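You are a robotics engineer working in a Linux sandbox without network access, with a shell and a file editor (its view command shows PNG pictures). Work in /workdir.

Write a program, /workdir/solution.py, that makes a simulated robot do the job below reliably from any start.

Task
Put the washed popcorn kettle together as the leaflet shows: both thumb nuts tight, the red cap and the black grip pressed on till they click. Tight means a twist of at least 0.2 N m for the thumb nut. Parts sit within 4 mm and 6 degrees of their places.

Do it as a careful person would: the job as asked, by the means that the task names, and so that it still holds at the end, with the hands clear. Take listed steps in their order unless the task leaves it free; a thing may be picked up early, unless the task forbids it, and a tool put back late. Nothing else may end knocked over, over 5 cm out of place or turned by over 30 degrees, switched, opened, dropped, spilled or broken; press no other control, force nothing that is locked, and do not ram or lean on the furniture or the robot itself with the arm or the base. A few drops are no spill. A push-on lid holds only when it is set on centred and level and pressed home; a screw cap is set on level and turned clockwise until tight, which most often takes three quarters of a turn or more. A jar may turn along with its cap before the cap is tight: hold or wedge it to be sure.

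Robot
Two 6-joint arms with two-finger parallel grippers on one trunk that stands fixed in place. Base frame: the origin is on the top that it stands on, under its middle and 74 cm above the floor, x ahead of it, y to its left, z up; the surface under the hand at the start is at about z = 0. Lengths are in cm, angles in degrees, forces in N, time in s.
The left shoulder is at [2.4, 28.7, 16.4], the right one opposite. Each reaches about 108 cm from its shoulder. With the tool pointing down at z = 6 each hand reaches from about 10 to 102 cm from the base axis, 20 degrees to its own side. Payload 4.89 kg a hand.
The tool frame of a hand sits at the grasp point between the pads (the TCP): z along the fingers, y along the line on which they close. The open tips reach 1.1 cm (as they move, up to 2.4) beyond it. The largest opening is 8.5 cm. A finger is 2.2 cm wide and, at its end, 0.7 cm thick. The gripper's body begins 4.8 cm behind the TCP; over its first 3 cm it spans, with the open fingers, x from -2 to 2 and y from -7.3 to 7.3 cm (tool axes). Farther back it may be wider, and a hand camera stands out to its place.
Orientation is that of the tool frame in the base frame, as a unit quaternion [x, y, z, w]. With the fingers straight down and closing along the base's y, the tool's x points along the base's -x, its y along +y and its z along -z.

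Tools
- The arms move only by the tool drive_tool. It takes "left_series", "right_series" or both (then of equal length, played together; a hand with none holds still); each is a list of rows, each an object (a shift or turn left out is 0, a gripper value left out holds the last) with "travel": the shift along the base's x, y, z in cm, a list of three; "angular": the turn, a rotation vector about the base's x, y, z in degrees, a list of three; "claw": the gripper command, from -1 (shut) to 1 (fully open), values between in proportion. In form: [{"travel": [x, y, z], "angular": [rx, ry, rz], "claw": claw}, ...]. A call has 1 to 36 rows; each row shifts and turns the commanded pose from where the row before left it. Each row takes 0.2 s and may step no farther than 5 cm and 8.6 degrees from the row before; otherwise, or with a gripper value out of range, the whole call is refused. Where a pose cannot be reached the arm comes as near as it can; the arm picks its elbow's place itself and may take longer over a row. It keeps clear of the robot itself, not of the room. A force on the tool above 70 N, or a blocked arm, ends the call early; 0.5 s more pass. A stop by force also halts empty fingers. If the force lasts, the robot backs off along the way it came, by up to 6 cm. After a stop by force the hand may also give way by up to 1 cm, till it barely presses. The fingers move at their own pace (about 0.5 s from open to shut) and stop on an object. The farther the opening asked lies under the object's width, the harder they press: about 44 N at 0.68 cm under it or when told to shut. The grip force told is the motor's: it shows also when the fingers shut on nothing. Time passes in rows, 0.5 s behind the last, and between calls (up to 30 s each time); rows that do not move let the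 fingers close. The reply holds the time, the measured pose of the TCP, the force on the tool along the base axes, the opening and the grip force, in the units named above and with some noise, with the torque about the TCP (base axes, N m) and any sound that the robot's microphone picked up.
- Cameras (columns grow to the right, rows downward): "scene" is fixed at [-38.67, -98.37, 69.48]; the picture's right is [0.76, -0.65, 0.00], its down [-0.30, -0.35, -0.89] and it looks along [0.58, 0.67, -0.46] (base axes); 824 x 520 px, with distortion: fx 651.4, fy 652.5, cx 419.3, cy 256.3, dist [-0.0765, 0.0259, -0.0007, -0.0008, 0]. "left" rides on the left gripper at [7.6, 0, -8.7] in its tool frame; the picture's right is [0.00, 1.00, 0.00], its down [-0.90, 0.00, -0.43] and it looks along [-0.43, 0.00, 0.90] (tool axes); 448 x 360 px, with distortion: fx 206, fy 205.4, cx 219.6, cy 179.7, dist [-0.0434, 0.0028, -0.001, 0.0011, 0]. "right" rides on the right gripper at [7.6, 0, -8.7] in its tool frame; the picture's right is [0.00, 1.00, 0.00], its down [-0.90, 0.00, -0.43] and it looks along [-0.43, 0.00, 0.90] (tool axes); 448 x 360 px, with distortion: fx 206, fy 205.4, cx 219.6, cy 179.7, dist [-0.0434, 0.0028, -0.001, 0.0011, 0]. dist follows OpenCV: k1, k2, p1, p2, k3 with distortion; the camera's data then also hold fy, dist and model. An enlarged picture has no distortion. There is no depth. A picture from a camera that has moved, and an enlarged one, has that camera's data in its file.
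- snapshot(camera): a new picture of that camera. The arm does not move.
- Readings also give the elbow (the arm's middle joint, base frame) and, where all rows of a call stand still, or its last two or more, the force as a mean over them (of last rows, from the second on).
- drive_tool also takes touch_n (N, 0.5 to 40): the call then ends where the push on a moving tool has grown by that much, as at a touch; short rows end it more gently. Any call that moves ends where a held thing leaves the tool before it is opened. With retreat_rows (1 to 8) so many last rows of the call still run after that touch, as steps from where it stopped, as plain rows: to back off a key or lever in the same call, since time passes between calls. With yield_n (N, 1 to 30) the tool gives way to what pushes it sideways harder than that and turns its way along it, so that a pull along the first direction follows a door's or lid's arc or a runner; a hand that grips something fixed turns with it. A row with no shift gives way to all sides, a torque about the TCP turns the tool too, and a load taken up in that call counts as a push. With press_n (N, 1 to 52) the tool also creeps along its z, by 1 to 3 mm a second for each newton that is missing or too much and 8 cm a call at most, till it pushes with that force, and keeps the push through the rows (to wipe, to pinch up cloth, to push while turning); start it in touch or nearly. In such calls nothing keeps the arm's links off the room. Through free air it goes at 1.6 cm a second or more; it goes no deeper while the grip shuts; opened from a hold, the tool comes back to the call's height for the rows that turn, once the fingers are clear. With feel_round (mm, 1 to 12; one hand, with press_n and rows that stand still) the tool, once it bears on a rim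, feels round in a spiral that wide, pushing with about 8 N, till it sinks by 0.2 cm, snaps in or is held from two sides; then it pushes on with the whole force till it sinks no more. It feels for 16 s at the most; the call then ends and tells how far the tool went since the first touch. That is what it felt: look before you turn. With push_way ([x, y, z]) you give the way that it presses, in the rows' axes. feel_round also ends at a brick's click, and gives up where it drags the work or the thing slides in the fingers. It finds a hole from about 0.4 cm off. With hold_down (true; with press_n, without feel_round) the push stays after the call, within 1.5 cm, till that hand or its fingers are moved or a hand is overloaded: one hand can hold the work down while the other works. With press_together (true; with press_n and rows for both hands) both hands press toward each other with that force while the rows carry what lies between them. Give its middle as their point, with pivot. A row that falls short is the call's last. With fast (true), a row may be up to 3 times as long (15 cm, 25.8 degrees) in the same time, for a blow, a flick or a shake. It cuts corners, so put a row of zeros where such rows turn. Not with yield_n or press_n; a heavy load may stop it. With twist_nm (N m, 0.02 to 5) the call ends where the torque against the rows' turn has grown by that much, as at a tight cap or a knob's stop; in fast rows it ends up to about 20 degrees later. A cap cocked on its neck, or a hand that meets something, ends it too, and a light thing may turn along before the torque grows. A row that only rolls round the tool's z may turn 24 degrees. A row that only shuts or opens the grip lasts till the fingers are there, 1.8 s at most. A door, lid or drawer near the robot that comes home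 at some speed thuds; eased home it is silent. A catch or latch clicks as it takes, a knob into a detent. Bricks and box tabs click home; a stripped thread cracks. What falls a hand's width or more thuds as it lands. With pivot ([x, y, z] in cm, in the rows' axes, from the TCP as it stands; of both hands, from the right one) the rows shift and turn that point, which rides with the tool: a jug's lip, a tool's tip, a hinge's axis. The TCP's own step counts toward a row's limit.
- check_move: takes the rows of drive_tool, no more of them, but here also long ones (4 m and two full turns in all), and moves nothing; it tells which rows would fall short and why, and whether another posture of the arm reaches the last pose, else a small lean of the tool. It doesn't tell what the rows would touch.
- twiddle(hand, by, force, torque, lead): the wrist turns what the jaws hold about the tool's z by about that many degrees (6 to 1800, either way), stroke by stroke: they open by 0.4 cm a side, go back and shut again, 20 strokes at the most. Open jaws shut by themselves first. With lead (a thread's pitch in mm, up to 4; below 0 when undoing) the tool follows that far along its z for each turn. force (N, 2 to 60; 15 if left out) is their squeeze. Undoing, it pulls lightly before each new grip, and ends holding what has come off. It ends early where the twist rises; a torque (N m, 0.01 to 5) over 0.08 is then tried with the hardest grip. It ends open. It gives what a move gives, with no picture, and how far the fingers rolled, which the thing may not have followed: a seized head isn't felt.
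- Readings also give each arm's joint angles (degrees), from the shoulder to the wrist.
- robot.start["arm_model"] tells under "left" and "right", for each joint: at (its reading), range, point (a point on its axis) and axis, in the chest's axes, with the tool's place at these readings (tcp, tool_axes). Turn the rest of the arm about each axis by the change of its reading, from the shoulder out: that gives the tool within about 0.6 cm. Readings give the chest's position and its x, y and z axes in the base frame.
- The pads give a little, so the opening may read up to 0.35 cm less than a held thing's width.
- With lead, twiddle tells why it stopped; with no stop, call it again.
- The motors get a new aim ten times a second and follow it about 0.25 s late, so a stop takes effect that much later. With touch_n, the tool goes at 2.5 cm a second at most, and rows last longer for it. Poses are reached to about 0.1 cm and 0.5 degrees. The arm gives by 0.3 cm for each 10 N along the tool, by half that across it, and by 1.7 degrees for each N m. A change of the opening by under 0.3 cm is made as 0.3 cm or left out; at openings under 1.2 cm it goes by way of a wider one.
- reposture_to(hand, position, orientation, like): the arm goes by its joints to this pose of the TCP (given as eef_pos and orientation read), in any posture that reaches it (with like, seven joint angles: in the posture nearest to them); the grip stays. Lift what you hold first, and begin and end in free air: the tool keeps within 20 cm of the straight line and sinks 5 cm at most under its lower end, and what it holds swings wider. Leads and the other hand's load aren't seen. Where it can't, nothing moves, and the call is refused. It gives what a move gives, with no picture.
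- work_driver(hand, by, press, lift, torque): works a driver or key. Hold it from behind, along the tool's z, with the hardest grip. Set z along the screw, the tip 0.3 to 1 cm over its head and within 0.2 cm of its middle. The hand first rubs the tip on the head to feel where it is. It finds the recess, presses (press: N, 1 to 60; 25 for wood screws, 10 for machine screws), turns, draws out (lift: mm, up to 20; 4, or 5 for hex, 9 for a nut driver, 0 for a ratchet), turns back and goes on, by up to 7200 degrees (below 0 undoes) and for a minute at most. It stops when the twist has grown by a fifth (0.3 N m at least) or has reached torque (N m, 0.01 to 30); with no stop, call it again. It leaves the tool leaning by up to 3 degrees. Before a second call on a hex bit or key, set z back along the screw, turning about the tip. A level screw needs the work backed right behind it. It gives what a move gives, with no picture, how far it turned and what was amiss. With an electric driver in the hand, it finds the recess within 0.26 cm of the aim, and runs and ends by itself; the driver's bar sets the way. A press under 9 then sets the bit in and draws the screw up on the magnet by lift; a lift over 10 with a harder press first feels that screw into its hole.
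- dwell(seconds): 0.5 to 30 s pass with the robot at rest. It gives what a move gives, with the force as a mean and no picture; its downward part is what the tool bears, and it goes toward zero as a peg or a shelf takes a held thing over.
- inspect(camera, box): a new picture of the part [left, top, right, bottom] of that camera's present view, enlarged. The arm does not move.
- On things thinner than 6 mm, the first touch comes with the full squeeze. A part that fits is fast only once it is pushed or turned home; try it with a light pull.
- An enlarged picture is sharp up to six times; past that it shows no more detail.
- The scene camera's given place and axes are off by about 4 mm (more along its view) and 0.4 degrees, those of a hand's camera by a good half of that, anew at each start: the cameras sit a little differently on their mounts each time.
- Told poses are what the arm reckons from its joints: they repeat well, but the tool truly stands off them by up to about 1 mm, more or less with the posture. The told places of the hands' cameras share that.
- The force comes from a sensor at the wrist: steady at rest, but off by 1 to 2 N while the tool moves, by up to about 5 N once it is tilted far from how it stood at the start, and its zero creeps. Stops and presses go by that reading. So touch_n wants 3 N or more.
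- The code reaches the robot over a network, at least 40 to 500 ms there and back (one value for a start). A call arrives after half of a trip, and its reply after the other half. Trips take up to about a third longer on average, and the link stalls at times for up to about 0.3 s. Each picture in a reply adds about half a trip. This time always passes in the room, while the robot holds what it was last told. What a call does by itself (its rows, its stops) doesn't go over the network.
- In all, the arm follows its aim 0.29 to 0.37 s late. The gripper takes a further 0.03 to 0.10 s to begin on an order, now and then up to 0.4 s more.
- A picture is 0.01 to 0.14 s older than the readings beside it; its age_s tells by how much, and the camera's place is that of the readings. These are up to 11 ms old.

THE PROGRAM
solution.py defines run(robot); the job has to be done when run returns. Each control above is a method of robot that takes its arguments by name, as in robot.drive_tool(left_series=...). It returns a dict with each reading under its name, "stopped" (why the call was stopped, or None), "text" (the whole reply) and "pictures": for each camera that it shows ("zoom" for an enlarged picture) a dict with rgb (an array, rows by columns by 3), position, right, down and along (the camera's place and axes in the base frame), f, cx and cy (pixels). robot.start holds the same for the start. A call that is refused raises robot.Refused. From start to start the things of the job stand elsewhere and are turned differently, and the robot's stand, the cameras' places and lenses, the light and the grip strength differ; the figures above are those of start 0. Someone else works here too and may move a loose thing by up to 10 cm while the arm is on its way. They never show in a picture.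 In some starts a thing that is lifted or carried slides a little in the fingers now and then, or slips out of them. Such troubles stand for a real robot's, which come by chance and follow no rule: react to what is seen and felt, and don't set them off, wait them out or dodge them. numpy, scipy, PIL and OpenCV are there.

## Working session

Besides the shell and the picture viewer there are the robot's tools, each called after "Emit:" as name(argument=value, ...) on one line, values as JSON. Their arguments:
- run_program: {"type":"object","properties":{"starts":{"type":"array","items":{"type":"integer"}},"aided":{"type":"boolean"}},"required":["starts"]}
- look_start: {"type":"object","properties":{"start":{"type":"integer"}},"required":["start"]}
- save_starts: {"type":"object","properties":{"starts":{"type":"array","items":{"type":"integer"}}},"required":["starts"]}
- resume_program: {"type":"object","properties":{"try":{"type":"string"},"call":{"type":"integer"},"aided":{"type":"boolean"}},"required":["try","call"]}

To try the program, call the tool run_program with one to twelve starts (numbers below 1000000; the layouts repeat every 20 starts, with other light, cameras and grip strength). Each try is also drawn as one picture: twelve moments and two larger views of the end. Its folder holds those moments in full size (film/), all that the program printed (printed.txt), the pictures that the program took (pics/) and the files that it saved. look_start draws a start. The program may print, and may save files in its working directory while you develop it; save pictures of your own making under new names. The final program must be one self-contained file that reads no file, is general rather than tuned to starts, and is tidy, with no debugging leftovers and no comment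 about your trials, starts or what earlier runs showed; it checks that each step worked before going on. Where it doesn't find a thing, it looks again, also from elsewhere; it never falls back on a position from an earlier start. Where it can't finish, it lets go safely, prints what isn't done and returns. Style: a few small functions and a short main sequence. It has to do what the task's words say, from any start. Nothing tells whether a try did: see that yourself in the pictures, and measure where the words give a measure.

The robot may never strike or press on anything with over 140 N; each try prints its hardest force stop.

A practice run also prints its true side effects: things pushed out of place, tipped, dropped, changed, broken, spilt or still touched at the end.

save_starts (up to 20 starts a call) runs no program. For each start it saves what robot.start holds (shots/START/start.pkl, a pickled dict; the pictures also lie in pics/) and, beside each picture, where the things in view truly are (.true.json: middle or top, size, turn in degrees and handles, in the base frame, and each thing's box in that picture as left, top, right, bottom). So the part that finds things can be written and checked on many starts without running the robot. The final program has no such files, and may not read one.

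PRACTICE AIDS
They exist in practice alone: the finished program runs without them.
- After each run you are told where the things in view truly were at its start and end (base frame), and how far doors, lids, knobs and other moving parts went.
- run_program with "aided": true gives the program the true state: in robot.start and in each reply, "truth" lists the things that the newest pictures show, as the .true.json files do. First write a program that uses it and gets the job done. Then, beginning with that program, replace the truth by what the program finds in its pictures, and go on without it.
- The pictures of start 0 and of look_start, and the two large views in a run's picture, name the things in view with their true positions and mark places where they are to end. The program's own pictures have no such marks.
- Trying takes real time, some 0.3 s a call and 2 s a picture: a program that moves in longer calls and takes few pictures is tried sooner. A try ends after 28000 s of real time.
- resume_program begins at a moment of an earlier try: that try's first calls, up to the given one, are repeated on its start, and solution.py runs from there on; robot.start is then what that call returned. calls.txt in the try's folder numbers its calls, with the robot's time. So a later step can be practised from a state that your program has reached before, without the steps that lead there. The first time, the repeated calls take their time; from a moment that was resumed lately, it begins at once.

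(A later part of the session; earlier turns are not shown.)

Emit:
run_program(starts=[69,70,71,72], aided=true)

```text
start 69: the program ran to its end; ended at 1266 s after 901 calls; force stops 0; side effects: none; picture: runs/025_start69/film.png
truly, at the start (base frame, cm): inner pot middle [57.2, 29.1, 4.1], turned 157.0 degrees; stirrer middle [26.1, -21.1, 6.3], turned -111.0 degrees; crossbar middle [42.7, -27.2, 1.7], turned -89.0 degrees; spacer middle [40.4, -47.4, 0.8], turned -99.0 degrees; half lid middle [15.5, 22.9, 1.5], turned 156.0 degrees; spacer middle [36.4, -39.9, 0.8], turned -59.0 degrees; half lid middle [31.0, 25.8, 1.5], turned -89.0 degrees; shaft bush middle [47.3, -37.9, 0.7], turned -118.0 degrees; drive gear middle [39.9, 42.6, 0.8], turned -13.0 degrees; thumb nut middle [22.4, -38.8, 0.8], turned 158.0 degrees; shaft cap middle [29.9, -45.5, 0.9], turned -42.0 degrees; handle grip middle [41.2, 53.5, 1.3], turned -123.0 degrees; kettle leaflet middle [63.9, -24.0, 13.3], turned -90.0 degrees; wooden rest middle [42.7, -27.2, 0.7], turned -89.0 degrees; kettle shell middle [32.2, 3.0, 6.2], turned -90.0 degrees; decaf pod carton middle [85.5, -19.0, 5.0], turned 95.0 degrees
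truly, at the end (base frame, cm): inner pot middle [34.9, 3.0, 6.3], turned 143.0 degrees; stirrer middle [34.9, 3.1, 8.8], turned -91.0 degrees; crossbar middle [35.0, 3.0, 10.9], turned -90.0 degrees; spacer middle [35.1, -7.3, 9.8], turned 128.0 degrees; half lid middle [39.9, 3.0, 11.2], turned 90.0 degrees; half lid middle [30.1, 3.0, 11.2], turned -90.0 degrees; shaft bush middle [34.9, 3.1, 11.8], turned -84.0 degrees; drive gear middle [39.7, 32.1, 2.5], turned 135.0 degrees; thumb nut middle [35.0, 13.4, 12.4], turned -77.0 degrees; thumb nut middle [35.1, -7.4, 12.4], turned 141.0 degrees; shaft cap middle [29.9, -45.5, 0.9], turned -42.0 degrees
13 at [39.48 31.87  0.  ] yaw 25.0 tilt 0 n 276 d [-0.77 -0.37] -20.0 
837 1179    see l drive gear 0.47 at [40.54 32.83  2.6 ] yaw 30.1 tilt 90 n 224 d [-0.27  0.02] -14.9 
837 1179    see l drive gear 0.11 at [39.48 31.89  1.6 ] yaw -153.7 tilt 180 n 224 d [-0.77 -0.36] -18.7 
837 1179   ! take Trouble it is not where it was seen
837 1179 mess: it is not where it was seen
837 1179   >> find
842 1187    see l drive gear 0.08 at [ -1.38 -10.51   0.  ] yaw -12.1 tilt 0 n 276 d [ 1.12 -0.76] 5.3 
842 1187    see l drive gear 0.32 at [ -0.71 -11.41   2.6 ] yaw -41.4 tilt 90 n 188 d [ 1.03 -1.42] -23.9 
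842 1187    see l drive gear 0.09 at [-1.95 -9.    1.6 ] yaw -176.3 tilt 180 n 168 d [0.55 0.75] 21.1 
851 1195    see l drive gear 0.32 at [39.5  33.09  0.  ] yaw -51.6 tilt 0 n 276 d [ 0.25 -0.16] -34.2 
851 1195    see l drive gear 0.22 at [41.06 32.39  2.6 ] yaw 36.8 tilt 90 n 252 d [ 1.05 -0.62] 54.2 
851 1195    see l drive gear 0.28 at [39.17 32.27  1.6 ] yaw 137.5 tilt 180 n 224 d [-0.08 -0.98] -25.1 
856 1207   travel r [ 42. -16.  36.] lean 24 10s
858 1207    see r drive gear 0.28 at [41.05 34.81 -0.  ] yaw -57.4 tilt 0 n 276 d [0.55 0.06] -26.2 
858 1207    see r drive gear 0.46 at [40.93 34.28  2.6 ] yaw -37.7 tilt 90 n 174 d [-0.25 -0.06] -6.4 
858 1207    see r drive gear 0.28 at [41.04 34.82  1.6 ] yaw 120.7 tilt 180 n 207 d [0.54 0.07] -28.1 
859 1207    see r drive gear 0.03 at [-0.65 36.72  0.  ] yaw 28.6 tilt 0 n 227 d [0.85 0.22] -9.1 
859 1207    see r drive gear 0.04 at [-1.75 36.07  2.6 ] yaw 79.4 tilt 90 n 189 d [-0.88 -0.92] 41.8 
859 1207    see r drive gear 0.04 at [-0.42 36.04  1.6 ] yaw -173.7 tilt 180 n 171 d [ 1.08 -0.46] -31.4 
864 1212    see r drive gear 0.15 at [-4.73 12.02  0.  ] yaw -9.7 tilt 0 n 276 d [1.27 1.27] -33.5 
864 1212    see r drive gear 0.08 at [-6.53 11.18  2.6 ] yaw -15.7 tilt 90 n 170 d [-1.27  0.11] -39.5 
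864 1212    see r drive gear 0.15 at [-4.77 10.02  1.6 ] yaw -174.4 tilt 180 n 172 d [ 1.23 -0.73] -18.3 
875 1225    see l drive gear 0.26 at [39.65 32.32  0.  ] yaw -45.5 tilt 0 n 276 d [-0.35 -0.93] -0.5 
875 1225    see l drive gear 0.24 at [39.68 31.49  2.6 ] yaw -36.0 tilt 90 n 224 d [-0.89 -1.19] 9.0 
875 1225    see l drive gear 0.23 at [39.79 32.15  1.6 ] yaw 131.3 tilt 180 n 224 d [-0.21 -1.1 ] -3.7 
884 1241   travel r [36. -8. 26.] lean 49 11s
897 1259   ! find Trouble not found: drive gear
Stopped: not found: drive gear. Not done: drive gear, black grip, red cap.
901 1266 END real 1279 cpu 99

start 70: the program ran to its end; ended at 750 s after 521 calls; force stops 0; side effects: none; picture: runs/025_start70/film.png
truly, at the start (base frame, cm): inner pot middle [55.3, 20.6, 4.1], turned 62.0 degrees; stirrer middle [29.6, -30.8, 6.3], turned -75.0 degrees; crossbar middle [46.5, -32.4, 1.7], turned -74.0 degrees; spacer middle [16.8, -24.4, 0.8], turned 92.0 degrees; half lid middle [10.3, 11.9, 1.5], turned 168.0 degrees; spacer middle [9.8, -31.4, 0.8], turned 27.0 degrees; half lid middle [29.6, 15.2, 1.5], turned -62.0 degrees; shaft bush middle [42.6, -60.9, 0.7], turned 167.0 degrees; drive gear middle [24.6, 35.0, 0.8], turned 49.0 degrees; thumb nut middle [26.6, -56.9, 0.8], turned -151.0 degrees; thumb nut middle [42.8, -51.6, 0.8], turned 98.0 degrees; handle grip middle [38.2, 28.4, 1.3], turned -150.0 degrees; pod stand leaflet middle [88.6, 22.0, 13.3], turned 90.0 degrees
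truly, at the end (base frame, cm): inner pot middle [35.0, -7.0, 6.3], turned 27.0 degrees; stirrer middle [35.0, -7.0, 8.8], turned -180.0 degrees; crossbar middle [46.5, -32.4, 1.7], turned -74.0 degrees; spacer middle [28.0, -32.0, 0.8], turned 110.0 degrees; half lid middle [10.3, 11.9, 1.5], turned 168.0 degrees; spacer middle [9.8, -31.4, 0.8], turned 27.0 degrees; half lid middle [29.6, 15.2, 1.5], turned -62.0 degrees; shaft bush middle [42.6, -60.9, 0.7], turned 167.0 degrees; drive gear middle [24.6, 35.0, 0.8], turned 49.0 degrees; thumb nut middle [26.6, -56.9, 0.8], turned -151.0 degrees; thumb nut middle [42.8, -51.6, 0.8], turned 98.0 degrees; shaft cap middle [17.4, -42.8, 0.9], turned 82.0 degrees; handle grip middle [38.2, 28.4, 1.3], turned -150.0 degrees
 0.65 -0.    0.  ]
463  653   took right lean 15/15 hold [-0.35 -0.01  2.89] w 1.76
466  657    free 0.96 w 1.76 [-0.02 -0.01 -0.01 -0.24 -0.04 -0.  ]
466  657   firm  w 1.76
468  664     sink 0.58 [ 28.38 -31.75   2.86] F [0.6, -0.6, 1.0] calls 2
468  664   lower True part-seat [ 0.04  0.03 -0.02]
474  672    see r stud 1.00 at [35.05  3.42 -0.01] yaw 0.1 tilt 0 n 48 d [ 0.04 -0.01] -0.0 
474  672   >> STAGING [ 28. -32.] tilt 0 -> 0
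478  680    see r spacer 1.00 at [ 28.   -31.94   0.  ] yaw 0.0 tilt 0 n 96 d [0.   0.06] 0.0 true-c [-0.  -0.1  0. ] yaw -158.0 tilt 180
478  680    see r spacer 1.00 at [ 28.   -31.94   0.  ] yaw 0.0 tilt 0 n 96 d [0.   0.06] 0.0 true-c [-0.  -0.1  0. ] yaw -158.0 tilt 180
478  680    see r spacer 0.51 at [ 28.03 -31.14   0.9 ] yaw 92.0 tilt 90 n 108 d [-0.77  0.86] 92.0 true-c [-0.1 -0.1 -0.1] yaw -158.0 tilt 180
486  691    shut 0.96 w 1.76 [ 0.07 -0.04  0.    0.    0.    0.  ]
486  691    free 0.97 w 1.76 [ 0.01  0.06 -0.14  0.53 -0.01  0.  ]
487  692   took right lean 14/14 hold [-0.3  -0.04  2.86] w 1.76
490  696    free 0.96 w 1.76 [-0.04 -0.   -0.05 -0.02 -0.12 -0.  ]
490  696   firm  w 1.76
492  702     sink 0.60 [ 28.41 -31.73   2.84] F [1.3, -0.3, 2.0] calls 2
492  702   lower True part-seat [0.02 0.   0.  ]
498  711    see r stud 1.00 at [35.05  3.41 -0.01] yaw 0.1 tilt 0 n 48 d [ 0.04 -0.02] -0.0 
498  711   >> STAGING [ 28. -32.] tilt 0 -> 0
502  718    see r spacer 1.00 at [ 27.98 -31.95   0.  ] yaw 0.0 tilt 0 n 96 d [-0.02  0.05] 0.0 true-c [-0.1 -0.   0. ] yaw 156.0 tilt 180
502  718    see r spacer 1.00 at [ 27.98 -31.95   0.  ] yaw 0.0 tilt 0 n 96 d [-0.02  0.05] 0.0 true-c [-0.1 -0.   0. ] yaw 156.0 tilt 180
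502  718    see r spacer 0.51 at [ 27.89 -31.16   0.9 ] yaw 101.8 tilt 90 n 108 d [-0.91  0.84] 101.8 true-c [-0.2 -0.1 -0.1] yaw 156.0 tilt 180
509  728    shut 0.97 w 1.76 [ 0.03 -0.05  0.    0.    0.    0.  ]
509  728    free 0.99 w 1.76 [ 0.01  0.07 -0.15  0.6   0.    0.  ]
510  730   took right lean 14/14 hold [-0.29 -0.01  2.89] w 1.76
513  734    free 0.93 w 1.76 [ 0.    0.   -0.   -0.1   0.09 -0.  ]
513  734   firm  w 1.76
515  740     sink 0.59 [ 28.46 -31.72   2.86] F [0.2, -0.3, 1.7] calls 2
515  740   lower True part-seat [ 0.08  0.06 -0.01]
517  743   ! fit_on Trouble the spacer could not be fitted
Stopped: the spacer could not be fitted. Not done: spacer, spacer, crossbar, thumb nut, thumb nut, half lid, half lid, shaft bush, drive gear, black grip, red cap.
521  750 END real 709 cpu 46

start 71: the program ran to its end; ended at 336 s after 330 calls; force stops 0; side effects: none; picture: runs/025_start71/film.png
truly, at the start (base frame, cm): inner pot middle [59.0, 28.5, 4.1], turned -178.0 degrees; stirrer middle [22.0, -18.9, 6.3], turned 0.0 degrees; crossbar middle [42.8, -24.7, 1.7], turned -84.0 degrees; spacer middle [46.1, -45.6, 0.8], turned -107.0 degrees; half lid middle [8.5, 13.5, 1.5], turned -2.0 degrees; spacer middle [24.7, -30.9, 0.8], turned 104.0 degrees; half lid middle [36.6, 31.8, 1.5], turned -76.0 degrees; shaft bush middle [40.6, -43.0, 0.7], turned -11.0 degrees; drive gear middle [34.4, 45.7, 0.8], turned -83.0 degrees; thumb nut middle [22.9, -39.4, 0.8], turned -114.0 degrees; thumb nut middle [33.1, -17.0, 0.8], turned -7.0 degrees; shaft cap middle [29.8, -34.9, 0.9], turned -76.0 degrees; handle grip middle [19.1, 36.6, 1.3], turned 96.0 degrees; kettle leaflet middle [61.7, -19.8, 13.3], turned -82.0 degrees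; wooden rest middle [42.8, -24.7, 0.7], turned -84.0 degrees; kettle shell middle [32.2, 3.0, 6.2], turned -90.0 degrees
truly, at the end (base frame, cm): inner pot middle [35.0, 2.9, 6.3], turned 169.0 degrees; stirrer middle [35.0, 3.0, 8.8], turned -2.0 degrees; crossbar middle [42.8, -24.7, 1.7], turned -84.0 degrees; spacer middle [29.8, -49.8, 0.8], turned -45.0 degrees; half lid middle [8.5, 13.5, 1.5], turned -2.0 degrees; spacer middle [24.7, -30.9, 0.8], turned 104.0 degrees; half lid middle [36.6, 31.8, 1.5], turned -76.0 degrees; shaft bush middle [40.6, -43.0, 0.7], turned -11.0 degrees; drive gear middle [34.4, 45.7, 0.8], turned -83.0 degrees; thumb nut middle [22.9, -39.4, 0.8], turned -114.0 degrees; thumb nut middle [33.1, -17.0, 0.8], turned -7.0 degrees; shaft cap middle [29.8, -34.9, 0.9], turned -76.0 degrees; handle grip middle [19.1, 36.6, 1.3], turned 96.0 degrees
ast pose)
317  309   check_move: right hand would fall short: row 26, 27, 28 (row 26: the arm would meet the robot's body; short by 0.4 cm and 2.0 degrees; another posture of the arm reaches the last pose)
317  309   ! travel NoWay the right arm has no free way
317  309   ! take Trouble no hand gets to it
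spacer: no hand gets to it
318  309    see r stud 1.00 at [35.   13.43 -0.01] yaw 0.2 tilt 0 n 48 d [0.07 0.02] -0.0 
318  309   >> STAGING [ 48. -50.] tilt 90 -> 0
319  309   check_move: right hand would fall short: row 26, 27 (row 26: the arm would meet the robot's body; short by 0.6 cm and 3.0 degrees; another posture of the arm reaches the last pose)
320  309   check_move: right hand would fall short: row 27, 28 (row 27: the arm would meet the robot's body; short by 0.7 cm and 3.0 degrees; another posture of the arm reaches the last pose)
321  309   check_move: right hand would fall short: row 27, 28 (row 27: the arm would meet the robot's body; short by 0.6 cm and 2.0 degrees; another posture of the arm reaches the last pose)
322  309   check_move: right hand would fall short: row 27, 28 (row 27: the arm would meet the robot's body; short by 0.7 cm and 4.0 degrees; another posture of the arm reaches the last pose)
322  309   ! travel NoWay the right arm has no free way
323  309   check_move: right hand would fall short: row 26, 27 (row 26: the arm would meet the robot's body; short by 0.8 cm and 5.0 degrees; another posture of the arm reaches the last pose)
324  309   check_move: right hand would fall short: row 26, 27, 28 (row 26: the arm would meet the robot's body; short by 0.4 cm and 3.0 degrees; another posture of the arm reaches the last pose)
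325  309   check_move: right hand would fall short: row 27, 28 (row 27: the arm would meet the robot's body; short by 0.7 cm and 2.0 degrees; another posture of the arm reaches the last pose)
326  309   check_move: right hand would fall short: row 26, 27, 28 (row 26: the arm would meet the robot's body; short by 0.4 cm and 2.0 degrees; another posture of the arm reaches the last pose)
326  309   ! travel NoWay the right arm has no free way
326  309   ! take Trouble no hand gets to it
spacer: no hand gets to it
326  309   ! fit_on Trouble the spacer could not be fitted
Stopped: the spacer could not be fitted. Not done: spacer, spacer, crossbar, thumb nut, thumb nut, half lid, half lid, shaft bush, drive gear, black grip, red cap.
328  335   travel r [ 38. -62.  46.] lean 0 26s
330  336 END real 324 cpu 37

start 72: the program ran to its end; ended at 1030 s after 653 calls; force stops 2, the hardest at 70 N; side effects: none; picture: runs/025_start72/film.png
truly, at the start (base frame, cm): inner pot middle [56.6, 25.3, 4.1], turned -22.0 degrees; stirrer middle [19.4, -20.2, 6.3], turned 137.0 degrees; crossbar middle [44.8, -22.7, 1.7], turned -85.0 degrees; spacer middle [46.9, 2.1, 0.8], turned -106.0 degrees; half lid middle [11.8, 27.8, 1.5], turned -137.0 degrees; spacer middle [36.4, -19.6, 0.8], turned -103.0 degrees; half lid middle [36.7, 26.5, 1.5], turned -76.0 degrees; shaft bush middle [37.2, -28.9, 0.7], turned -167.0 degrees; drive gear middle [20.4, 47.3, 0.8], turned -150.0 degrees; thumb nut middle [30.4, -40.7, 0.8], turned 173.0 degrees; thumb nut middle [30.9, -35.4, 0.8], turned 139.0 degrees; shaft cap middle [23.5, -41.9, 0.9], turned -173.0 degrees; handle grip middle [37.7, 44.8, 1.3], turned 61.0 degrees; kettle leaflet middle [63.2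, -24.4, 13.3], turned -92.0 degrees; kettle shell middle [32.2, 3.0, 6.2], turned -90.0 degrees; wooden rest middle [44.8, -22.7, 0.7], turned -85.0 degrees
truly, at the end (base frame, cm): inner pot middle [34.9, 2.9, 6.3], turned -1.0 degrees; stirrer middle [34.9, 2.9, 8.8], turned 180.0 degrees; crossbar middle [44.8, -22.7, 1.7], turned -85.0 degrees; spacer middle [26.0, -20.0, 0.8], turned -90.0 degrees; half lid middle [11.8, 27.8, 1.5], turned -137.0 degrees; spacer middle [35.0, 13.4, 9.8], turned -38.0 degrees; half lid middle [36.7, 26.5, 1.5], turned -76.0 degrees; shaft bush middle [37.2, -28.9, 0.7], turned -167.0 degrees; drive gear middle [20.4, 47.3, 0.8], turned -150.0 degrees; thumb nut middle [30.4, -40.7, 0.8], turned 173.0 degrees; thumb nut middle [30.9, -35.4, 0.8], turned 139.0 degrees; shaft cap middle [23.5, -41.9, 0.9], turned -173.0 degrees; handle grip middle [37.7, 44.8, 1.3], turned 61.0 degrees
7 [ 0.    0.03  0.09 -0.41  0.   -0.  ]
595  929    free 1.00 w 1.67 [-0.24 -0.    0.15  0.02 -1.44 -0.  ]
596  931   took right lean 0/89 hold [1.17 0.02 1.86] w 1.67
599  932    free 1.00 w 1.67 [-0.05  0.    0.   -0.   -0.11 -0.  ]
599  932   firm  w 1.67
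601  939     sink 0.58 [ 25.67 -19.97   2.74] F [-0.5, -0.1, -0.5] calls 2
601  939   lower True part-seat [ 0.05  0.05 -0.02]
607  950    see r stud 0.98 at [34.96 -7.4  -0.  ] yaw -0.1 tilt 0 n 48 d [ 0.   -0.02] -0.0 
607  950   >> STAGING [ 26.8 -20. ] tilt 90 -> 90
611  959    see r spacer 0.91 at [ 26.88 -19.97   0.9 ] yaw -0.2 tilt 90 n 109 d [0.08 0.03] -0.2 true-c [ 0.  -0.  -0.1] yaw -89.0 tilt 90
611  959    see r spacer 0.40 at [ 26.09 -19.97   0.  ] yaw -0.0 tilt 0 n 105 d [0.09 0.03] -0.0 
611  959    see r spacer 0.89 at [ 25.31 -19.96   0.9 ] yaw -179.9 tilt 90 n 109 d [-1.49  0.04] -179.9 true-c [-0.  -0.  -0.1] yaw -89.0 tilt 90
617  968    shut 0.87 w 1.63 [0.   0.07 0.01 0.01 0.   0.  ]
617  968    free 1.00 w 1.63 [-0.26 -0.    0.16  0.05 -1.44  0.  ]
618  970   took right lean 0/90 hold [ 1.23 -0.03  1.86] w 1.63
621  971    free 1.00 w 1.63 [-0.02 -0.01  0.01 -0.02 -0.2   0.  ]
621  971   firm  w 1.63
623  978     sink 0.59 [ 25.57 -20.02   2.75] F [-1.0, -0.4, -0.5] calls 2
623  978   lower True part-seat [-0.    0.01 -0.01]
629  990    see r stud 1.00 at [34.96 -7.4  -0.  ] yaw -0.1 tilt 0 n 48 d [-0.   -0.01] -0.0 
629  990   >> STAGING [ 26.8 -20. ] tilt 90 -> 90
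633  998    see r spacer 0.85 at [ 26.85 -19.98   0.9 ] yaw 0.2 tilt 90 n 109 d [0.05 0.02] 0.2 true-c [ 0.  -0.  -0.1] yaw -90.0 tilt 90
633  998    see r spacer 0.41 at [ 26.05 -19.98   0.  ] yaw -0.0 tilt 0 n 105 d [0.05 0.02] -0.0 
633  998    see r spacer 0.85 at [ 26.85 -19.98   0.9 ] yaw 0.2 tilt 90 n 109 d [0.05 0.02] 0.2 true-c [ 0.  -0.  -0.1] yaw -90.0 tilt 90
641 1009    shut 0.87 w 1.63 [ 0.   -0.04  0.05  0.09 -0.    0.  ]
641 1009    free 1.00 w 1.63 [-0.29 -0.    0.18  0.06 -1.39 -0.  ]
642 1011   took right lean 0/90 hold [ 1.23 -0.01  1.9 ] w 1.63
645 1012    free 1.00 w 1.63 [-0.03 -0.02 -0.   -0.02 -0.1  -0.  ]
645 1012   firm  w 1.63
647 1019     sink 0.61 [ 25.54 -20.05   2.81] F [-1.8, 0.1, 0.4] calls 2
647 1019   lower True part-seat [-0.04 -0.04  0.01]
649 1022   ! fit_on Trouble the spacer could not be fitted
Stopped: the spacer could not be fitted. Not done: spacer, crossbar, thumb nut, thumb nut, half lid, half lid, shaft bush, drive gear, black grip, red cap.
653 1030 END real 939 cpu 60
```

```bash
cd /workdir; sed -n '/MESS /,$p' runs/025_start70/printed.txt | grep -v "   see\|firm\|    sink" | cut -c1-200 | head -70
```

```text
299  427 ##### MESS spacer to tilt 90
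310  447    shut 0.88 w 1.76 [-0.12  0.08  0.    0.    0.    0.  ]
310  447    free 0.89 w 1.76 [ 0.06  0.02  0.03  0.17 -0.48 -0.  ]
311  449   took right lean 45/45 hold [ 0.54 -0.    3.22] w 1.76
314  454    free 0.92 w 1.76 [ 0.08 -0.06  0.06 -0.02  0.33  0.  ]
317  462   lower True part-seat [ 0.07  0.04 -0.28]
319  466   >> find
328  473 ##### MESSED tilt 90
328  473 ===== spacer [ 29.  -31.8] real 442
332  478   >> STAGING [ 27.43 -31.43] tilt 90 -> 90
334  480   check_move: right hand would fall short: row 17 (row 17: the arm would meet the robot's body; short by 1.2 cm and 0.0 degrees; no clear posture reaches the last pose from here; it does with
335  480   check_move: right hand would fall short: row 20 (row 20: the arm would meet the robot's body; short by 1.2 cm and 0.0 degrees; no clear posture reaches the last pose from here; it does with
336  480   check_move: right hand would fall short: row 22 (row 22: the arm would meet the robot's body; short by 1.2 cm and 0.0 degrees; no clear posture reaches the last pose from here; it does with
337  480   check_move: right hand would fall short: row 22 (row 22: the arm would meet the robot's body; short by 1.2 cm and 0.0 degrees; no clear posture reaches the last pose from here; it does with
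337  480   ! travel NoWay the right arm has no free way
337  480   ! take Trouble no hand gets to it
spacer: no hand gets to it
338  480   >> STAGING [ 27.43 -31.43] tilt 90 -> 90
339  480   check_move: right hand would fall short: row 17 (row 17: the arm would meet the robot's body; short by 1.2 cm and 0.0 degrees; no clear posture reaches the last pose from here; it does with
340  480   check_move: right hand would fall short: row 20 (row 20: the arm would meet the robot's body; short by 1.2 cm and 0.0 degrees; no clear posture reaches the last pose from here; it does with
341  480   check_move: right hand would fall short: row 22 (row 22: the arm would meet the robot's body; short by 1.2 cm and 0.0 degrees; no clear posture reaches the last pose from here; it does with
342  480   check_move: right hand would fall short: row 22 (row 22: the arm would meet the robot's body; short by 1.2 cm and 0.0 degrees; no clear posture reaches the last pose from here; it does with
342  480   ! travel NoWay the right arm has no free way
342  480   ! take Trouble no hand gets to it
spacer: no hand gets to it
343  480   >> STAGING [ 27.2 -32. ] tilt 90 -> 90
344  480   check_move: right hand would fall short: row 17 (row 17: the arm would meet the robot's body; short by 1.2 cm and 0.0 degrees; no clear posture reaches the last pose from here; it does with
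345  480   check_move: right hand would fall short: row 20 (row 20: the arm would meet the robot's body; short by 1.2 cm and 0.0 degrees; no clear posture reaches the last pose from here; it does with
346  480   check_move: right hand would fall short: row 22 (row 22: the arm would meet the robot's body; short by 1.2 cm and 0.0 degrees; no clear posture reaches the last pose from here; it does with
347  480   check_move: right hand would fall short: row 22 (row 22: the arm would meet the robot's body; short by 1.2 cm and 0.0 degrees; no clear posture reaches the last pose from here; it does with
347  480   ! travel NoWay the right arm has no free way
347  480   ! take Trouble no hand gets to it
spacer: no hand gets to it
348  480   >> STAGING [ 27.2 -32. ] tilt 90 -> 90
349  480   check_move: right hand would fall short: row 17 (row 17: the arm would meet the robot's body; short by 1.2 cm and 0.0 degrees; no clear posture reaches the last pose from here; it does with
350  480   check_move: right hand would fall short: row 20 (row 20: the arm would meet the robot's body; short by 1.2 cm and 0.0 degrees; no clear posture reaches the last pose from here; it does with
351  480   check_move: right hand would fall short: row 22 (row 22: the arm would meet the robot's body; short by 1.2 cm and 0.0 degrees; no clear posture reaches the last pose from here; it does with
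352  480   check_move: right hand would fall short: row 22 (row 22: the arm would meet the robot's body; short by 1.2 cm and 0.0 degrees; no clear posture reaches the last pose from here; it does with
352  480   ! travel NoWay the right arm has no free way
352  480   ! take Trouble no hand gets to it
spacer: no hand gets to it
353  480   >> STAGING [ 27.43 -32.57] tilt 90 -> 90
354  480   check_move: right hand would fall short: row 17 (row 17: the arm would meet the robot's body; short by 1.2 cm and 0.0 degrees; no clear posture reaches the last pose from here; it does with
355  480   check_move: right hand would fall short: row 20 (row 20: the arm would meet the robot's body; short by 1.2 cm and 0.0 degrees; no clear posture reaches the last pose from here; it does with
356  480   check_move: right hand would fall short: row 22 (row 22: the arm would meet the robot's body; short by 1.2 cm and 0.0 degrees; no clear posture reaches the last pose from here; it does with
357  480   check_move: right hand would fall short: row 22 (row 22: the arm would meet the robot's body; short by 1.2 cm and 0.0 degrees; no clear posture reaches the last pose from here; it does with
357  480   ! travel NoWay the right arm has no free way
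357  480   ! take Trouble no hand gets to it
spacer: no hand gets to it
358  480   >> STAGING [ 27.43 -32.57] tilt 90 -> 90
359  480   check_move: right hand would fall short: row 17 (row 17: the arm would meet the robot's body; short by 1.2 cm and 0.0 degrees; no clear posture reaches the last pose from here; it does with
360  480   check_move: right hand would fall short: row 20 (row 20: the arm would meet the robot's body; short by 1.2 cm and 0.0 degrees; no clear posture reaches the last pose from here; it does with
361  480   check_move: right hand would fall short: row 22 (row 22: the arm would meet the robot's body; short by 1.2 cm and 0.0 degrees; no clear posture reaches the last pose from here; it does with
362  480   check_move: right hand would fall short: row 22 (row 22: the arm would meet the robot's body; short by 1.2 cm and 0.0 degrees; no clear posture reaches the last pose from here; it does with
362  480   ! travel NoWay the right arm has no free way
362  480   ! take Trouble no hand gets to it
spacer: no hand gets to it
363  480   >> STAGING [ 28.  -32.8] tilt 90 -> 90
364  480   check_move: right hand would fall short: row 17 (row 17: the arm would meet the robot's body; short by 1.2 cm and 0.0 degrees; no clear posture reaches the last pose from here; it does with
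365  480   check_move: right hand would fall short: row 20 (row 20: the arm would meet the robot's body; short by 1.2 cm and 0.0 degrees; no clear posture reaches the last pose from here; it does with
366  480   check_move: right hand would fall short: row 22 (row 22: the arm would meet the robot's body; short by 1.2 cm and 0.0 degrees; no clear posture reaches the last pose from here; it does with
367  480   check_move: right hand would fall short: row 22 (row 22: the arm would meet the robot's body; short by 1.2 cm and 0.0 degrees; no clear posture reaches the last pose from here; it does with
367  480   ! travel NoWay the right arm has no free way
367  480   ! take Trouble no hand gets to it
spacer: no hand gets to it
368  480   >> STAGING [ 28.  -32.8] tilt 90 -> 90
369  480   check_move: right hand would fall short: row 17 (row 17: the arm would meet the robot's body; short by 1.2 cm and 0.0 degrees; no clear posture reaches the last pose from here; it does with
370  480   check_move: right hand would fall short: row 20 (row 20: the arm would meet the robot's body; short by 1.2 cm and 0.0 degrees; no clear posture reaches the last pose from here; it does with
371  480   check_move: right hand would fall short: row 22 (row 22: the arm would meet the robot's body; short by 1.2 cm and 0.0 degrees; no clear posture reaches the last pose from here; it does with
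372  480   check_move: right hand would fall short: row 22 (row 22: the arm would meet the robot's body; short by 1.2 cm and 0.0 degrees; no clear posture reaches the last pose from here; it does with
```

```bash
cd /workdir && sed -n '/MESS /,$p' runs/025_start71/printed.txt | grep -v "   see\|firm\|    sink" | cut -c1-200 | head -50
```

```text
178  216 ##### MESS spacer to tilt 90
188  231    shut 1.00 w 1.82 [-0.03 -0.01  0.    0.    0.    0.  ]
188  231    free 1.00 w 1.82 [-0.01 -0.01 -0.05 -0.19  0.23  0.  ]
189  232   took right lean 44/44 hold [-0.6  -0.01  3.06] w 1.82
192  238    free 0.99 w 1.82 [-0.02 -0.02 -0.05 -0.01  0.21 -0.  ]
194  245   lower True part-seat [0.04 0.03 0.02]
196  248   >> find
205  259 ##### MESSED tilt 90
205  259 ===== spacer [ 30.3 -50.8] real 239
209  266   >> STAGING [ 30.57 -49.43] tilt 90 -> 90
218  282    shut 0.82 w 1.68 [ 0.   -0.01 -0.08 -0.09  0.   -0.  ]
218  282    free 0.99 w 1.68 [-0.29 -0.   -0.17 -0.02  1.39 -0.  ]
219  283   took right lean 0/89 hold [-1.35  0.01  1.87] w 1.68
222  288    free 0.94 w 1.65 [-0.1   0.01  0.01 -0.18 -0.08  0.  ]
222  288   SLID [-0.1   0.01  0.01 -0.18 -0.08  0.01] w 1.65
225  290    free 0.99 w 1.65 [ 0.02 -0.03  0.02 -0.13  0.21 -0.  ]
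227  296   lower True part-seat [ 0.03  0.03 -0.04]
235  309   check_move: right hand would fall short: row 26, 27 (row 26: the arm would meet the robot's body; short by 0.6 cm and 3.0 degrees; another posture of the arm reaches the last pose)
236  309   check_move: right hand would fall short: row 27, 28 (row 27: the arm would meet the robot's body; short by 0.7 cm and 3.0 degrees; another posture of the arm reaches the last pose)
237  309   check_move: right hand would fall short: row 27, 28 (row 27: the arm would meet the robot's body; short by 0.6 cm and 2.0 degrees; another posture of the arm reaches the last pose)
238  309   check_move: right hand would fall short: row 27, 28 (row 27: the arm would meet the robot's body; short by 0.7 cm and 4.0 degrees; another posture of the arm reaches the last pose)
238  309   ! travel NoWay the right arm has no free way
239  309   check_move: right hand would fall short: row 26, 27 (row 26: the arm would meet the robot's body; short by 0.8 cm and 5.0 degrees; another posture of the arm reaches the last pose)
240  309   check_move: right hand would fall short: row 26, 27, 28 (row 26: the arm would meet the robot's body; short by 0.4 cm and 3.0 degrees; another posture of the arm reaches the last pose)
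241  309   check_move: right hand would fall short: row 27, 28 (row 27: the arm would meet the robot's body; short by 0.7 cm and 2.0 degrees; another posture of the arm reaches the last pose)
242  309   check_move: right hand would fall short: row 26, 27, 28 (row 26: the arm would meet the robot's body; short by 0.4 cm and 2.0 degrees; another posture of the arm reaches the last pose)
242  309   ! travel NoWay the right arm has no free way
242  309   ! take Trouble no hand gets to it
spacer: no hand gets to it
244  309   check_move: right hand would fall short: row 26, 27 (row 26: the arm would meet the robot's body; short by 0.6 cm and 3.0 degrees; another posture of the arm reaches the last pose)
245  309   check_move: right hand would fall short: row 27, 28 (row 27: the arm would meet the robot's body; short by 0.7 cm and 3.0 degrees; another posture of the arm reaches the last pose)
246  309   check_move: right hand would fall short: row 27, 28 (row 27: the arm would meet the robot's body; short by 0.6 cm and 2.0 degrees; another posture of the arm reaches the last pose)
247  309   check_move: right hand would fall short: row 27, 28 (row 27: the arm would meet the robot's body; short by 0.7 cm and 4.0 degrees; another posture of the arm reaches the last pose)
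247  309   ! travel NoWay the right arm has no free way
248  309   check_move: right hand would fall short: row 26, 27 (row 26: the arm would meet the robot's body; short by 0.8 cm and 5.0 degrees; another posture of the arm reaches the last pose)
249  309   check_move: right hand would fall short: row 26, 27, 28 (row 26: the arm would meet the robot's body; short by 0.4 cm and 3.0 degrees; another posture of the arm reaches the last pose)
250  309   check_move: right hand would fall short: row 27, 28 (row 27: the arm would meet the robot's body; short by 0.7 cm and 2.0 degrees; another posture of the arm reaches the last pose)
251  309   check_move: right hand would fall short: row 26, 27, 28 (row 26: the arm would meet the robot's body; short by 0.4 cm and 2.0 degrees; another posture of the arm reaches the last pose)
251  309   ! travel NoWay the right arm has no free way
251  309   ! take Trouble no hand gets to it
spacer: no hand gets to it
253  309   check_move: right hand would fall short: row 26, 27 (row 26: the arm would meet the robot's body; short by 0.8 cm and 5.0 degrees; another posture of the arm reaches the last pose)
254  309   check_move: right hand would fall short: row 26, 27, 28 (row 26: the arm would meet the robot's body; short by 0.4 cm and 3.0 degrees; another posture of the arm reaches the last pose)
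255  309   check_move: right hand would fall short: row 27, 28 (row 27: the arm would meet the robot's body; short by 0.7 cm and 2.0 degrees; another posture of the arm reaches the last pose)
256  309   check_move: right hand would fall short: row 26, 27, 28 (row 26: the arm would meet the robot's body; short by 0.4 cm and 2.0 degrees; another posture of the arm reaches the last pose)
256  309   ! travel NoWay the right arm has no free way
256  309   ! take Trouble no hand gets to it
spacer: no hand gets to it
258  309   check_move: right hand would fall short: row 26, 27 (row 26: the arm would meet the robot's body; short by 0.8 cm and 5.0 degrees; another posture of the arm reaches the last pose)
259  309   check_move: right hand would fall short: row 26, 27, 28 (row 26: the arm would meet the robot's body; short by 0.4 cm and 3.0 degrees; another posture of the arm reaches the last pose)
```

```bash
cd /workdir && grep -v "   see\|firm\|    sink\|   free\|   shut" runs/025_start72/printed.txt | cut -c1-200 | head -110
```

```text
  7   11 edge 63.0
  7   11   >> find
 20   23   >> find
 29   41   travel l [35.  3. 17.] lean 0 13s
 51   58   calib 0.95 [34.95  2.99 -0.    0.    0.   -0.01]
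 51   58   mount left [-0.22 -0.13 -0.05 -0.11 -0.12 -0.09] 0.9977
 53   67   travel l [42. 36. 46.] lean 0 9s
 55   75   travel r [35.  3. 17.] lean 0 17s
 73   96   travel r [35.  3. 17.] lean 0 9s
 77   96   calib 0.97 [34.98  3.01 -0.    0.    0.   -0.08]
 77   96   mount right [-0.07 -0.29 -0.3   0.15  0.17 -0.05] 0.9998
 77   96   >> find
 81  108   travel r [ 56. -42.  40.] lean 24 9s
110  138   travel l [56. 14. 36.] lean 24 10s
114  138 ===== inner pot [56.6 25.3] real 123
131  165   took left lean 0/0 hold [-0.   -7.84  8.47] w 0.27
133  168   STOPPED drive_tool stopped in row 5 (left hand): the held thing left the tool; the commanded pose is now the measured one
133  168   ! travel Trouble the left arm was stopped on its way
inner pot: the left arm was stopped on its way
133  168   >> put_back
133  168   >> find
155  198   took left lean 0/0 hold [ 0.06 -7.83  8.44] w 0.37
158  203   SLID [ 0.15  0.03 -0.08  0.54 -0.69 -0.  ] w 0.37
167  214   thread 6.8 hop [0. 0. 0.]
170  218   thread 4.8 hop [0. 0. 0.]
172  223   lower True part-seat [-0.02 -0.04  0.02]
175  226 ===== stirrer [ 19.4 -20.2] real 199
181  238   travel r [ 21. -22.  17.] lean 15 9s
188  247   took right lean 14/15 hold [-2.25 -0.03  9.72] w 0.82
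192  253   SLID [ 0.49 -0.21 -2.95 -3.97 -8.84  2.28] w 0.82
196  256   SLID [ 0.27  0.2  -3.02 -1.31 -4.68  0.34] w 0.82
200  259   SLID [ 0.06  0.3  -2.1   4.17 11.8   1.66] w 0.82
203  262   SLID [-0.1   0.01  0.11  0.34 -0.97  0.32] w 0.82
210  270   thread 7.9 hop [0. 0. 0.]
213  276   thread 2.3 hop [0. 0. 0.]
214  278   lower False part-seat [-0.07  0.02 -0.49]
219  283   SLID [-0.28  0.04  0.45  1.02 -2.41  1.15] w 0.82
223  285   SLID [ 0.2  -0.03 -0.73  1.9  -3.18  0.14] w 0.82
stirrer: it does not go onto its seat
223  285   >> put_back
245  327   took right lean 14/14 hold [-2.22 -0.    9.7 ] w 0.82
252  340   thread 7.9 hop [0. 0. 0.]
255  345   thread 2.3 hop [0. 0. 0.]
257  349   lower True part-seat [0.05 0.   0.  ]
260  352 ##### MESS spacer to tilt 90
273  374   took right lean 45/45 hold [0.66 0.07 2.99] w 1.8
276  380   SLID [ 0.09  0.08  0.03 -1.2  -0.49  0.  ] w 1.8
281  388   lower True part-seat [0.02 0.03 0.06]
283  392   >> find
288  395 ##### MESSED tilt 90
288  395 ===== spacer [ 25.2 -20.3] real 361
302  416   took right lean 45/44 hold [0.63 0.01 3.01] w 1.63
305  427   travel r [36. 14. 19.] lean 44 11s
312  436   thread 3.3 hop [0. 0. 0.]
314  441   lower True part-seat [0.09 0.05 0.07]
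317  444 ##### MESS spacer to tilt 90
322  458   travel l [50.  8.  8.] lean 45 12s
330  468   took left lean 45/45 hold [-0.65  0.01  3.02] w 1.73
333  477   travel l [ 28. -20.   8.] lean 44 10s
336  484   lower True part-seat [-0.02  0.09 -0.02]
338  487   >> find
343  499   travel r [ 38. -28.  24.] lean 49 10s
345  499 ##### MESSED tilt 90
345  499 ===== spacer [ 25.2 -20.1] real 459
353  508   ! take Trouble it lies otherwise than it seemed
spacer: it lies otherwise than it seemed
370  530   took right lean 0/89 hold [-1.25  0.01  1.87] w 1.63
372  536   STOPPED drive_tool stopped in row 20 (right hand): the arm was blocked; the commanded pose is now the measured one
372  536   ! travel Trouble the right arm was stopped on its way
spacer: the right arm was stopped on its way
372  536   >> put_back
382  560   >> STAGING [ 26.8 -20. ] tilt 90 -> 90
396  580   ! take Trouble the fingers did not get it
spacer: the fingers did not get it
406  604   travel l [ 19. -19.   8.] lean 45 18s
407  604   ! take Trouble it is not where it was seen
spacer: it is not where it was seen
407  604   >> find
411  617   travel l [42. 36. 46.] lean 0 11s
413  622   travel r [ 38. -28.  24.] lean 49 16s
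419  627   >> STAGING [ 26.  -19.2] tilt 90 -> 90
430  645   took right lean 45/135 hold [-0.51 -0.01  1.9 ] w 1.67
435  654   lower True part-seat [-0.   -0.01  0.02]
441  664   >> STAGING [ 26.8 -20. ] tilt 90 -> 90
454  682   took right lean 0/90 hold [ 1.12 -0.01  1.86] w 1.63
458  696   STOPPED drive_tool stopped in row 23 (right hand): the force on the tool passed its limit at 70 N (the readings are from after the stop); the commanded pose is now the measured one
459  697   lower True part-seat [-0.01 -0.12 -0.01]
465  708   >> STAGING [ 26.8 -20. ] tilt 90 -> 90
478  730   took right lean 0/90 hold [1.14 0.02 1.87] w 1.63
481  731   SLID [-0.11  0.04  0.01 -0.11 -0.13 -0.  ] w 1.63
486  740   lower True part-seat [ 0.01 -0.03 -0.09]
492  751   >> STAGING [ 26.8 -20. ] tilt 90 -> 90
504  771   took right lean 0/90 hold [ 1.24 -0.    1.83] w 1.67
509  780   lower True part-seat [ 0.01  0.04 -0.01]
515  791   >> STAGING [ 26.8 -20. ] tilt 90 -> 90
525  808   took right lean 0/90 hold [1.25 0.03 1.86] w 1.63
530  817   lower True part-seat [-0.03  0.   -0.04]
536  828   >> STAGING [ 26.8 -20. ] tilt 90 -> 90
549  850   took right lean 0/89 hold [1.14 0.02 1.81] w 1.67
554  858   STOPPED drive_tool stopped in row 2 (right hand): the force on the tool passed its limit at 70 N (the readings are from after the stop); the commanded pose is now the measured one
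554  858   lower True part-seat [ 0.02 -0.06 -0.02]
560  869   >> STAGING [ 26.8 -20. ] tilt 90 -> 90
573  890   took right lean 0/90 hold [1.2  0.01 1.86] w 1.63
578  899   lower True part-seat [ 0.04  0.01 -0.01]
584  910   >> STAGING [ 26.8 -20. ] tilt 90 -> 90
596  931   took right lean 0/89 hold [1.17 0.02 1.86] w 1.67
601  939   lower True part-seat [ 0.05  0.05 -0.02]
607  950   >> STAGING [ 26.8 -20. ] tilt 90 -> 90
618  970   took right lean 0/90 hold [ 1.23 -0.03  1.86] w 1.63
623  978   lower True part-seat [-0.    0.01 -0.01]
```

```bash
cd /workdir && sed -n '/MESS /,$p' runs/025_start69/printed.txt | grep -v "   see\|firm\|    sink\|   free\|   shut" | cut -c1-200 | head -150
```

```text
184  218 ##### MESS spacer to tilt 90
197  235   took right lean 44/44 hold [-0.6  -0.    3.23] w 1.68
202  246   lower True part-seat [ 0.02  0.07 -0.02]
204  249   >> find
209  256 ##### MESSED tilt 90
209  256 ===== spacer [ 25.5 -23.4] real 242
217  269   ! take Trouble it lies otherwise than it seemed
spacer: it lies otherwise than it seemed
232  294   took right lean 45/44 hold [0.63 0.03 3.08] w 1.68
239  308   thread 3.3 hop [0. 0. 0.]
241  313   lower True part-seat [-0.05  0.02  0.07]
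244  316 ##### MESS spacer to tilt 90
257  334   took right lean 44/44 hold [-0.64 -0.01  3.1 ] w 1.68
262  348   lower True part-seat [ 0.07  0.03 -0.01]
264  351   >> find
269  357 ##### MESSED tilt 90
269  357 ===== spacer [ 25.6 -23.4] real 334
286  379   took right lean 44/45 hold [ 0.7  -0.01  3.14] w 1.64
289  386   SLID [ 0.06 -0.02  0.1  -0.56 -0.96 -0.01] w 1.64
295  392   thread 3.3 hop [0. 0. 0.]
297  396   lower True part-seat [ 0.02 -0.05  0.04]
300  399 ##### MESS crossbar to tilt 0
311  412   STOPPED drive_tool stopped in row 2 (right hand): the held thing left the tool; the commanded pose is now the measured one
311  412   ! take Trouble it could not be lifted
311  412 mess: it could not be lifted
311  412   >> put_back
311  412   >> find
333  439   took right lean 0/0 hold [ 0.02 -0.03  2.4 ] w 3.0
338  450   lower True part-seat [0.05 0.   0.01]
340  453   >> find
345  458 ##### MESSED tilt 0
345  458 ===== crossbar [ 26.2 -24. ] real 428
364  481   took right lean 0/0 hold [ 4.99 -0.02  2.49] w 3.0
370  491   thread 4.5 hop [0. 0. 0.]
373  495   thread 1.72 hop [0. 0. 0.]
375  499   lower True part-seat [-0.01 -0.02  0.  ]
378  501 ##### MESS thumb nut to tilt 180
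378  501   >> STAGING [ 25.47 -27.47] tilt 0 -> 90
380  516   travel r [ 28. -36.   8.] lean 45 14s
387  524   took right lean 44/44 hold [-0.87 -0.03  2.79] w 2.56
393  537   lower True part-seat [ 0.04 -0.01 -0.05]
409  561   ! take Trouble the fingers did not get it
409  561 mess: the fingers did not get it
416  568   ! take Trouble the fingers did not get it
416  568 mess: the fingers did not get it
416  568   >> STAGING [ 26.53 -27.47] tilt 90 -> 90
428  588   took right lean 0/89 hold [1.13 0.03 1.53] w 2.52
431  594   SLID [-0.04  0.02 -0.07  1.08 -0.72  0.03] w 2.52
436  601   lower True part-seat [-0.08 -0.03 -0.01]
451  622   took right lean 44/134 hold [ 0.13 -0.02  1.73] w 2.52
456  633   lower True part-seat [-0.04  0.06 -0.04]
458  636   >> find
463  640 ##### MESSED tilt 180
463  640 ===== thumb nut [ 26.  -27.9] real 614
467  646   >> STAGING [ 25.47 -27.47] tilt 180 -> 90
480  665   took right lean 45/134 hold [0.19 0.01 1.73] w 2.52
485  677   lower True part-seat [ 0.02 -0.02  0.04]
504  705   took right lean 44/45 hold [ 0.94 -0.08  2.8 ] w 2.6
506  707   STOPPED drive_tool stopped in row 6 (right hand): the held thing left the tool; the commanded pose is now the measured one
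506  707   ! travel Trouble the right arm was stopped on its way
thumb nut: the right arm was stopped on its way
506  707   >> put_back
506  707   >> find
528  736   took right lean 14/29 hold [-0.74 -0.02  3.1 ] w 2.6
530  738   STOPPED drive_tool stopped in row 6 (right hand): the held thing left the tool; the commanded pose is now the measured one
530  738   ! travel Trouble the right arm was stopped on its way
thumb nut: the right arm was stopped on its way
530  738   >> put_back
530  738   >> find
551  765   took right lean 0/0 hold [ 0.02 -0.01  2.82] w 2.56
557  774   thread 0.64 hop [0. 0. 0.]
559  777   lower True part-seat [-0.02  0.02 -0.01]
562  780 ##### MESS thumb nut to tilt 42
575  798   took right lean 30/30 hold [-0.78  0.01  3.12] w 2.6
580  810   lower True part-seat [ 0.04 -0.01  0.04]
582  812   >> find
587  818 ##### MESSED tilt 42
587  818 ===== thumb nut [ 25.5 -25.5] real 782
604  840   took right lean 14/30 hold [ 0.71 -0.01  3.02] w 2.6
607  849   travel r [35. -8. 19.] lean 30 10s
608  849   SLID [ 0.13 -0.03 -0.01  0.02 -0.82  0.03] w 2.6
632  876   thread 0.64 hop [0.12 0.   0.  ]
634  878   lower True part-seat [ 0.08 -0.07  0.03]
637  881 ===== half lid [13.5 18.4] real 867
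659  910   took left lean 15/15 hold [-0.64 -4.78  4.05] w 2.16
665  920   thread 0.9 hop [0. 0. 0.]
667  923   lower True part-seat [-0.02 -0.01  0.02]
670  926 ===== half lid [36. 26.] real 916
685  945   took left lean 0/0 hold [-4.81 -0.02  3.94] w 2.16
689  952   SLID [  1.3    0.31  -2.13   4.28 -20.32  -0.86] w 2.16
698  963   thread 0.9 hop [0. 0. 0.]
700  966   lower True part-seat [ 0.01  0.05 -0.04]
703  968 ##### MESS shaft bush to tilt 90
707  981   travel r [ 49. -32.   8.] lean 45 12s
717  992   took right lean 44/44 hold [-0.58 -0.05  3.12] w 1.68
719  997   STOPPED drive_tool stopped in row 18 (right hand): the held thing left the tool; the commanded pose is now the measured one
719  997   ! travel Trouble the right arm was stopped on its way
719  997 mess: the right arm was stopped on its way
719  997   >> put_back
719  997   >> find
735 1016   took right lean 45/135 hold [-0.33  0.04  2.12] w 1.68
738 1021   SLID [ 0.05 -0.07  0.03  0.02  0.07 -0.  ] w 1.68
743 1029   lower True part-seat [ 0.05 -0.    0.05]
745 1032   >> find
750 1037 ##### MESSED tilt 90
750 1037 ===== shaft bush [ 26.2 -27.4] real 1037
754 1042   >> STAGING [ 25.51 -27.51] tilt 90 -> 90
756 1044   check_move: right hand would fall short: row 16 (row 16: the arm would meet the robot's body; short by 0.9 cm and 0.0 degrees; no clear posture reaches the last pose from here; it does with
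757 1044   check_move: right hand would fall short: row 19 (row 19: the arm would meet the robot's body; short by 0.9 cm and 0.0 degrees; no clear posture reaches the last pose from here; it does with
758 1044   check_move: right hand would fall short: row 21 (row 21: the arm would meet the robot's body; short by 0.9 cm and 0.0 degrees; no clear posture reaches the last pose from here; it does with
759 1044   check_move: right hand would fall short: row 18 (row 18: the arm would meet the robot's body; short by 1.0 cm and 0.0 degrees; no clear posture reaches the last pose from here; it does with
759 1044   ! travel NoWay the right arm has no free way
760 1044   check_move: right hand would fall short: row 22 (row 22: the arm would meet the robot's body; short by 1.0 cm and 0.0 degrees; no clear posture reaches the last pose from here; it does with
761 1044   check_move: right hand would fall short: row 23 (row 23: the arm would meet the robot's body; short by 1.0 cm and 0.0 degrees; no clear posture reaches the last pose from here; it does with
762 1044   check_move: right hand would fall short: row 24 (row 24: the arm would meet the robot's body; short by 1.0 cm and 0.0 degrees; no clear posture reaches the last pose from here; it does with
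763 1044   check_move: right hand would fall short: row 25 (row 25: the arm would meet the robot's body; short by 1.0 cm and 0.0 degrees; no clear posture reaches the last pose from here; it does with
763 1044   ! travel NoWay the right arm has no free way
775 1064   took right lean 44/134 hold [-0.32 -0.03  2.15] w 1.64
780 1073   lower True part-seat [0.   0.09 0.  ]
799 1103   took right lean 44/45 hold [0.64 0.04 3.08] w 1.64
807 1118   thread 4.0 hop [0. 0. 0.]
810 1124   lower True part-seat [-0.04 -0.03  0.07]
813 1126 ##### MESS drive gear to tilt 180
813 1126   >> STAGING [40.57 32.57] tilt 0 -> 90
818 1144   travel l [46. 41.  7.] lean 45 9s
826 1156   took left lean 44/44 hold [-0.84 -0.    2.46] w 5.0
831 1168   lower True part-seat [-0.02 -0.05 -0.08]
837 1179   ! take Trouble it is not where it was seen
837 1179 mess: it is not where it was seen
837 1179   >> find
856 1207   travel r [ 42. -16.  36.] lean 24 10s
884 1241   travel r [36. -8. 26.] lean 49 11s
897 1259   ! find Trouble not found: drive gear
Stopped: not found: drive gear. Not done: drive gear, black grip, red cap.
901 1266 END real 1279 cpu 99
```

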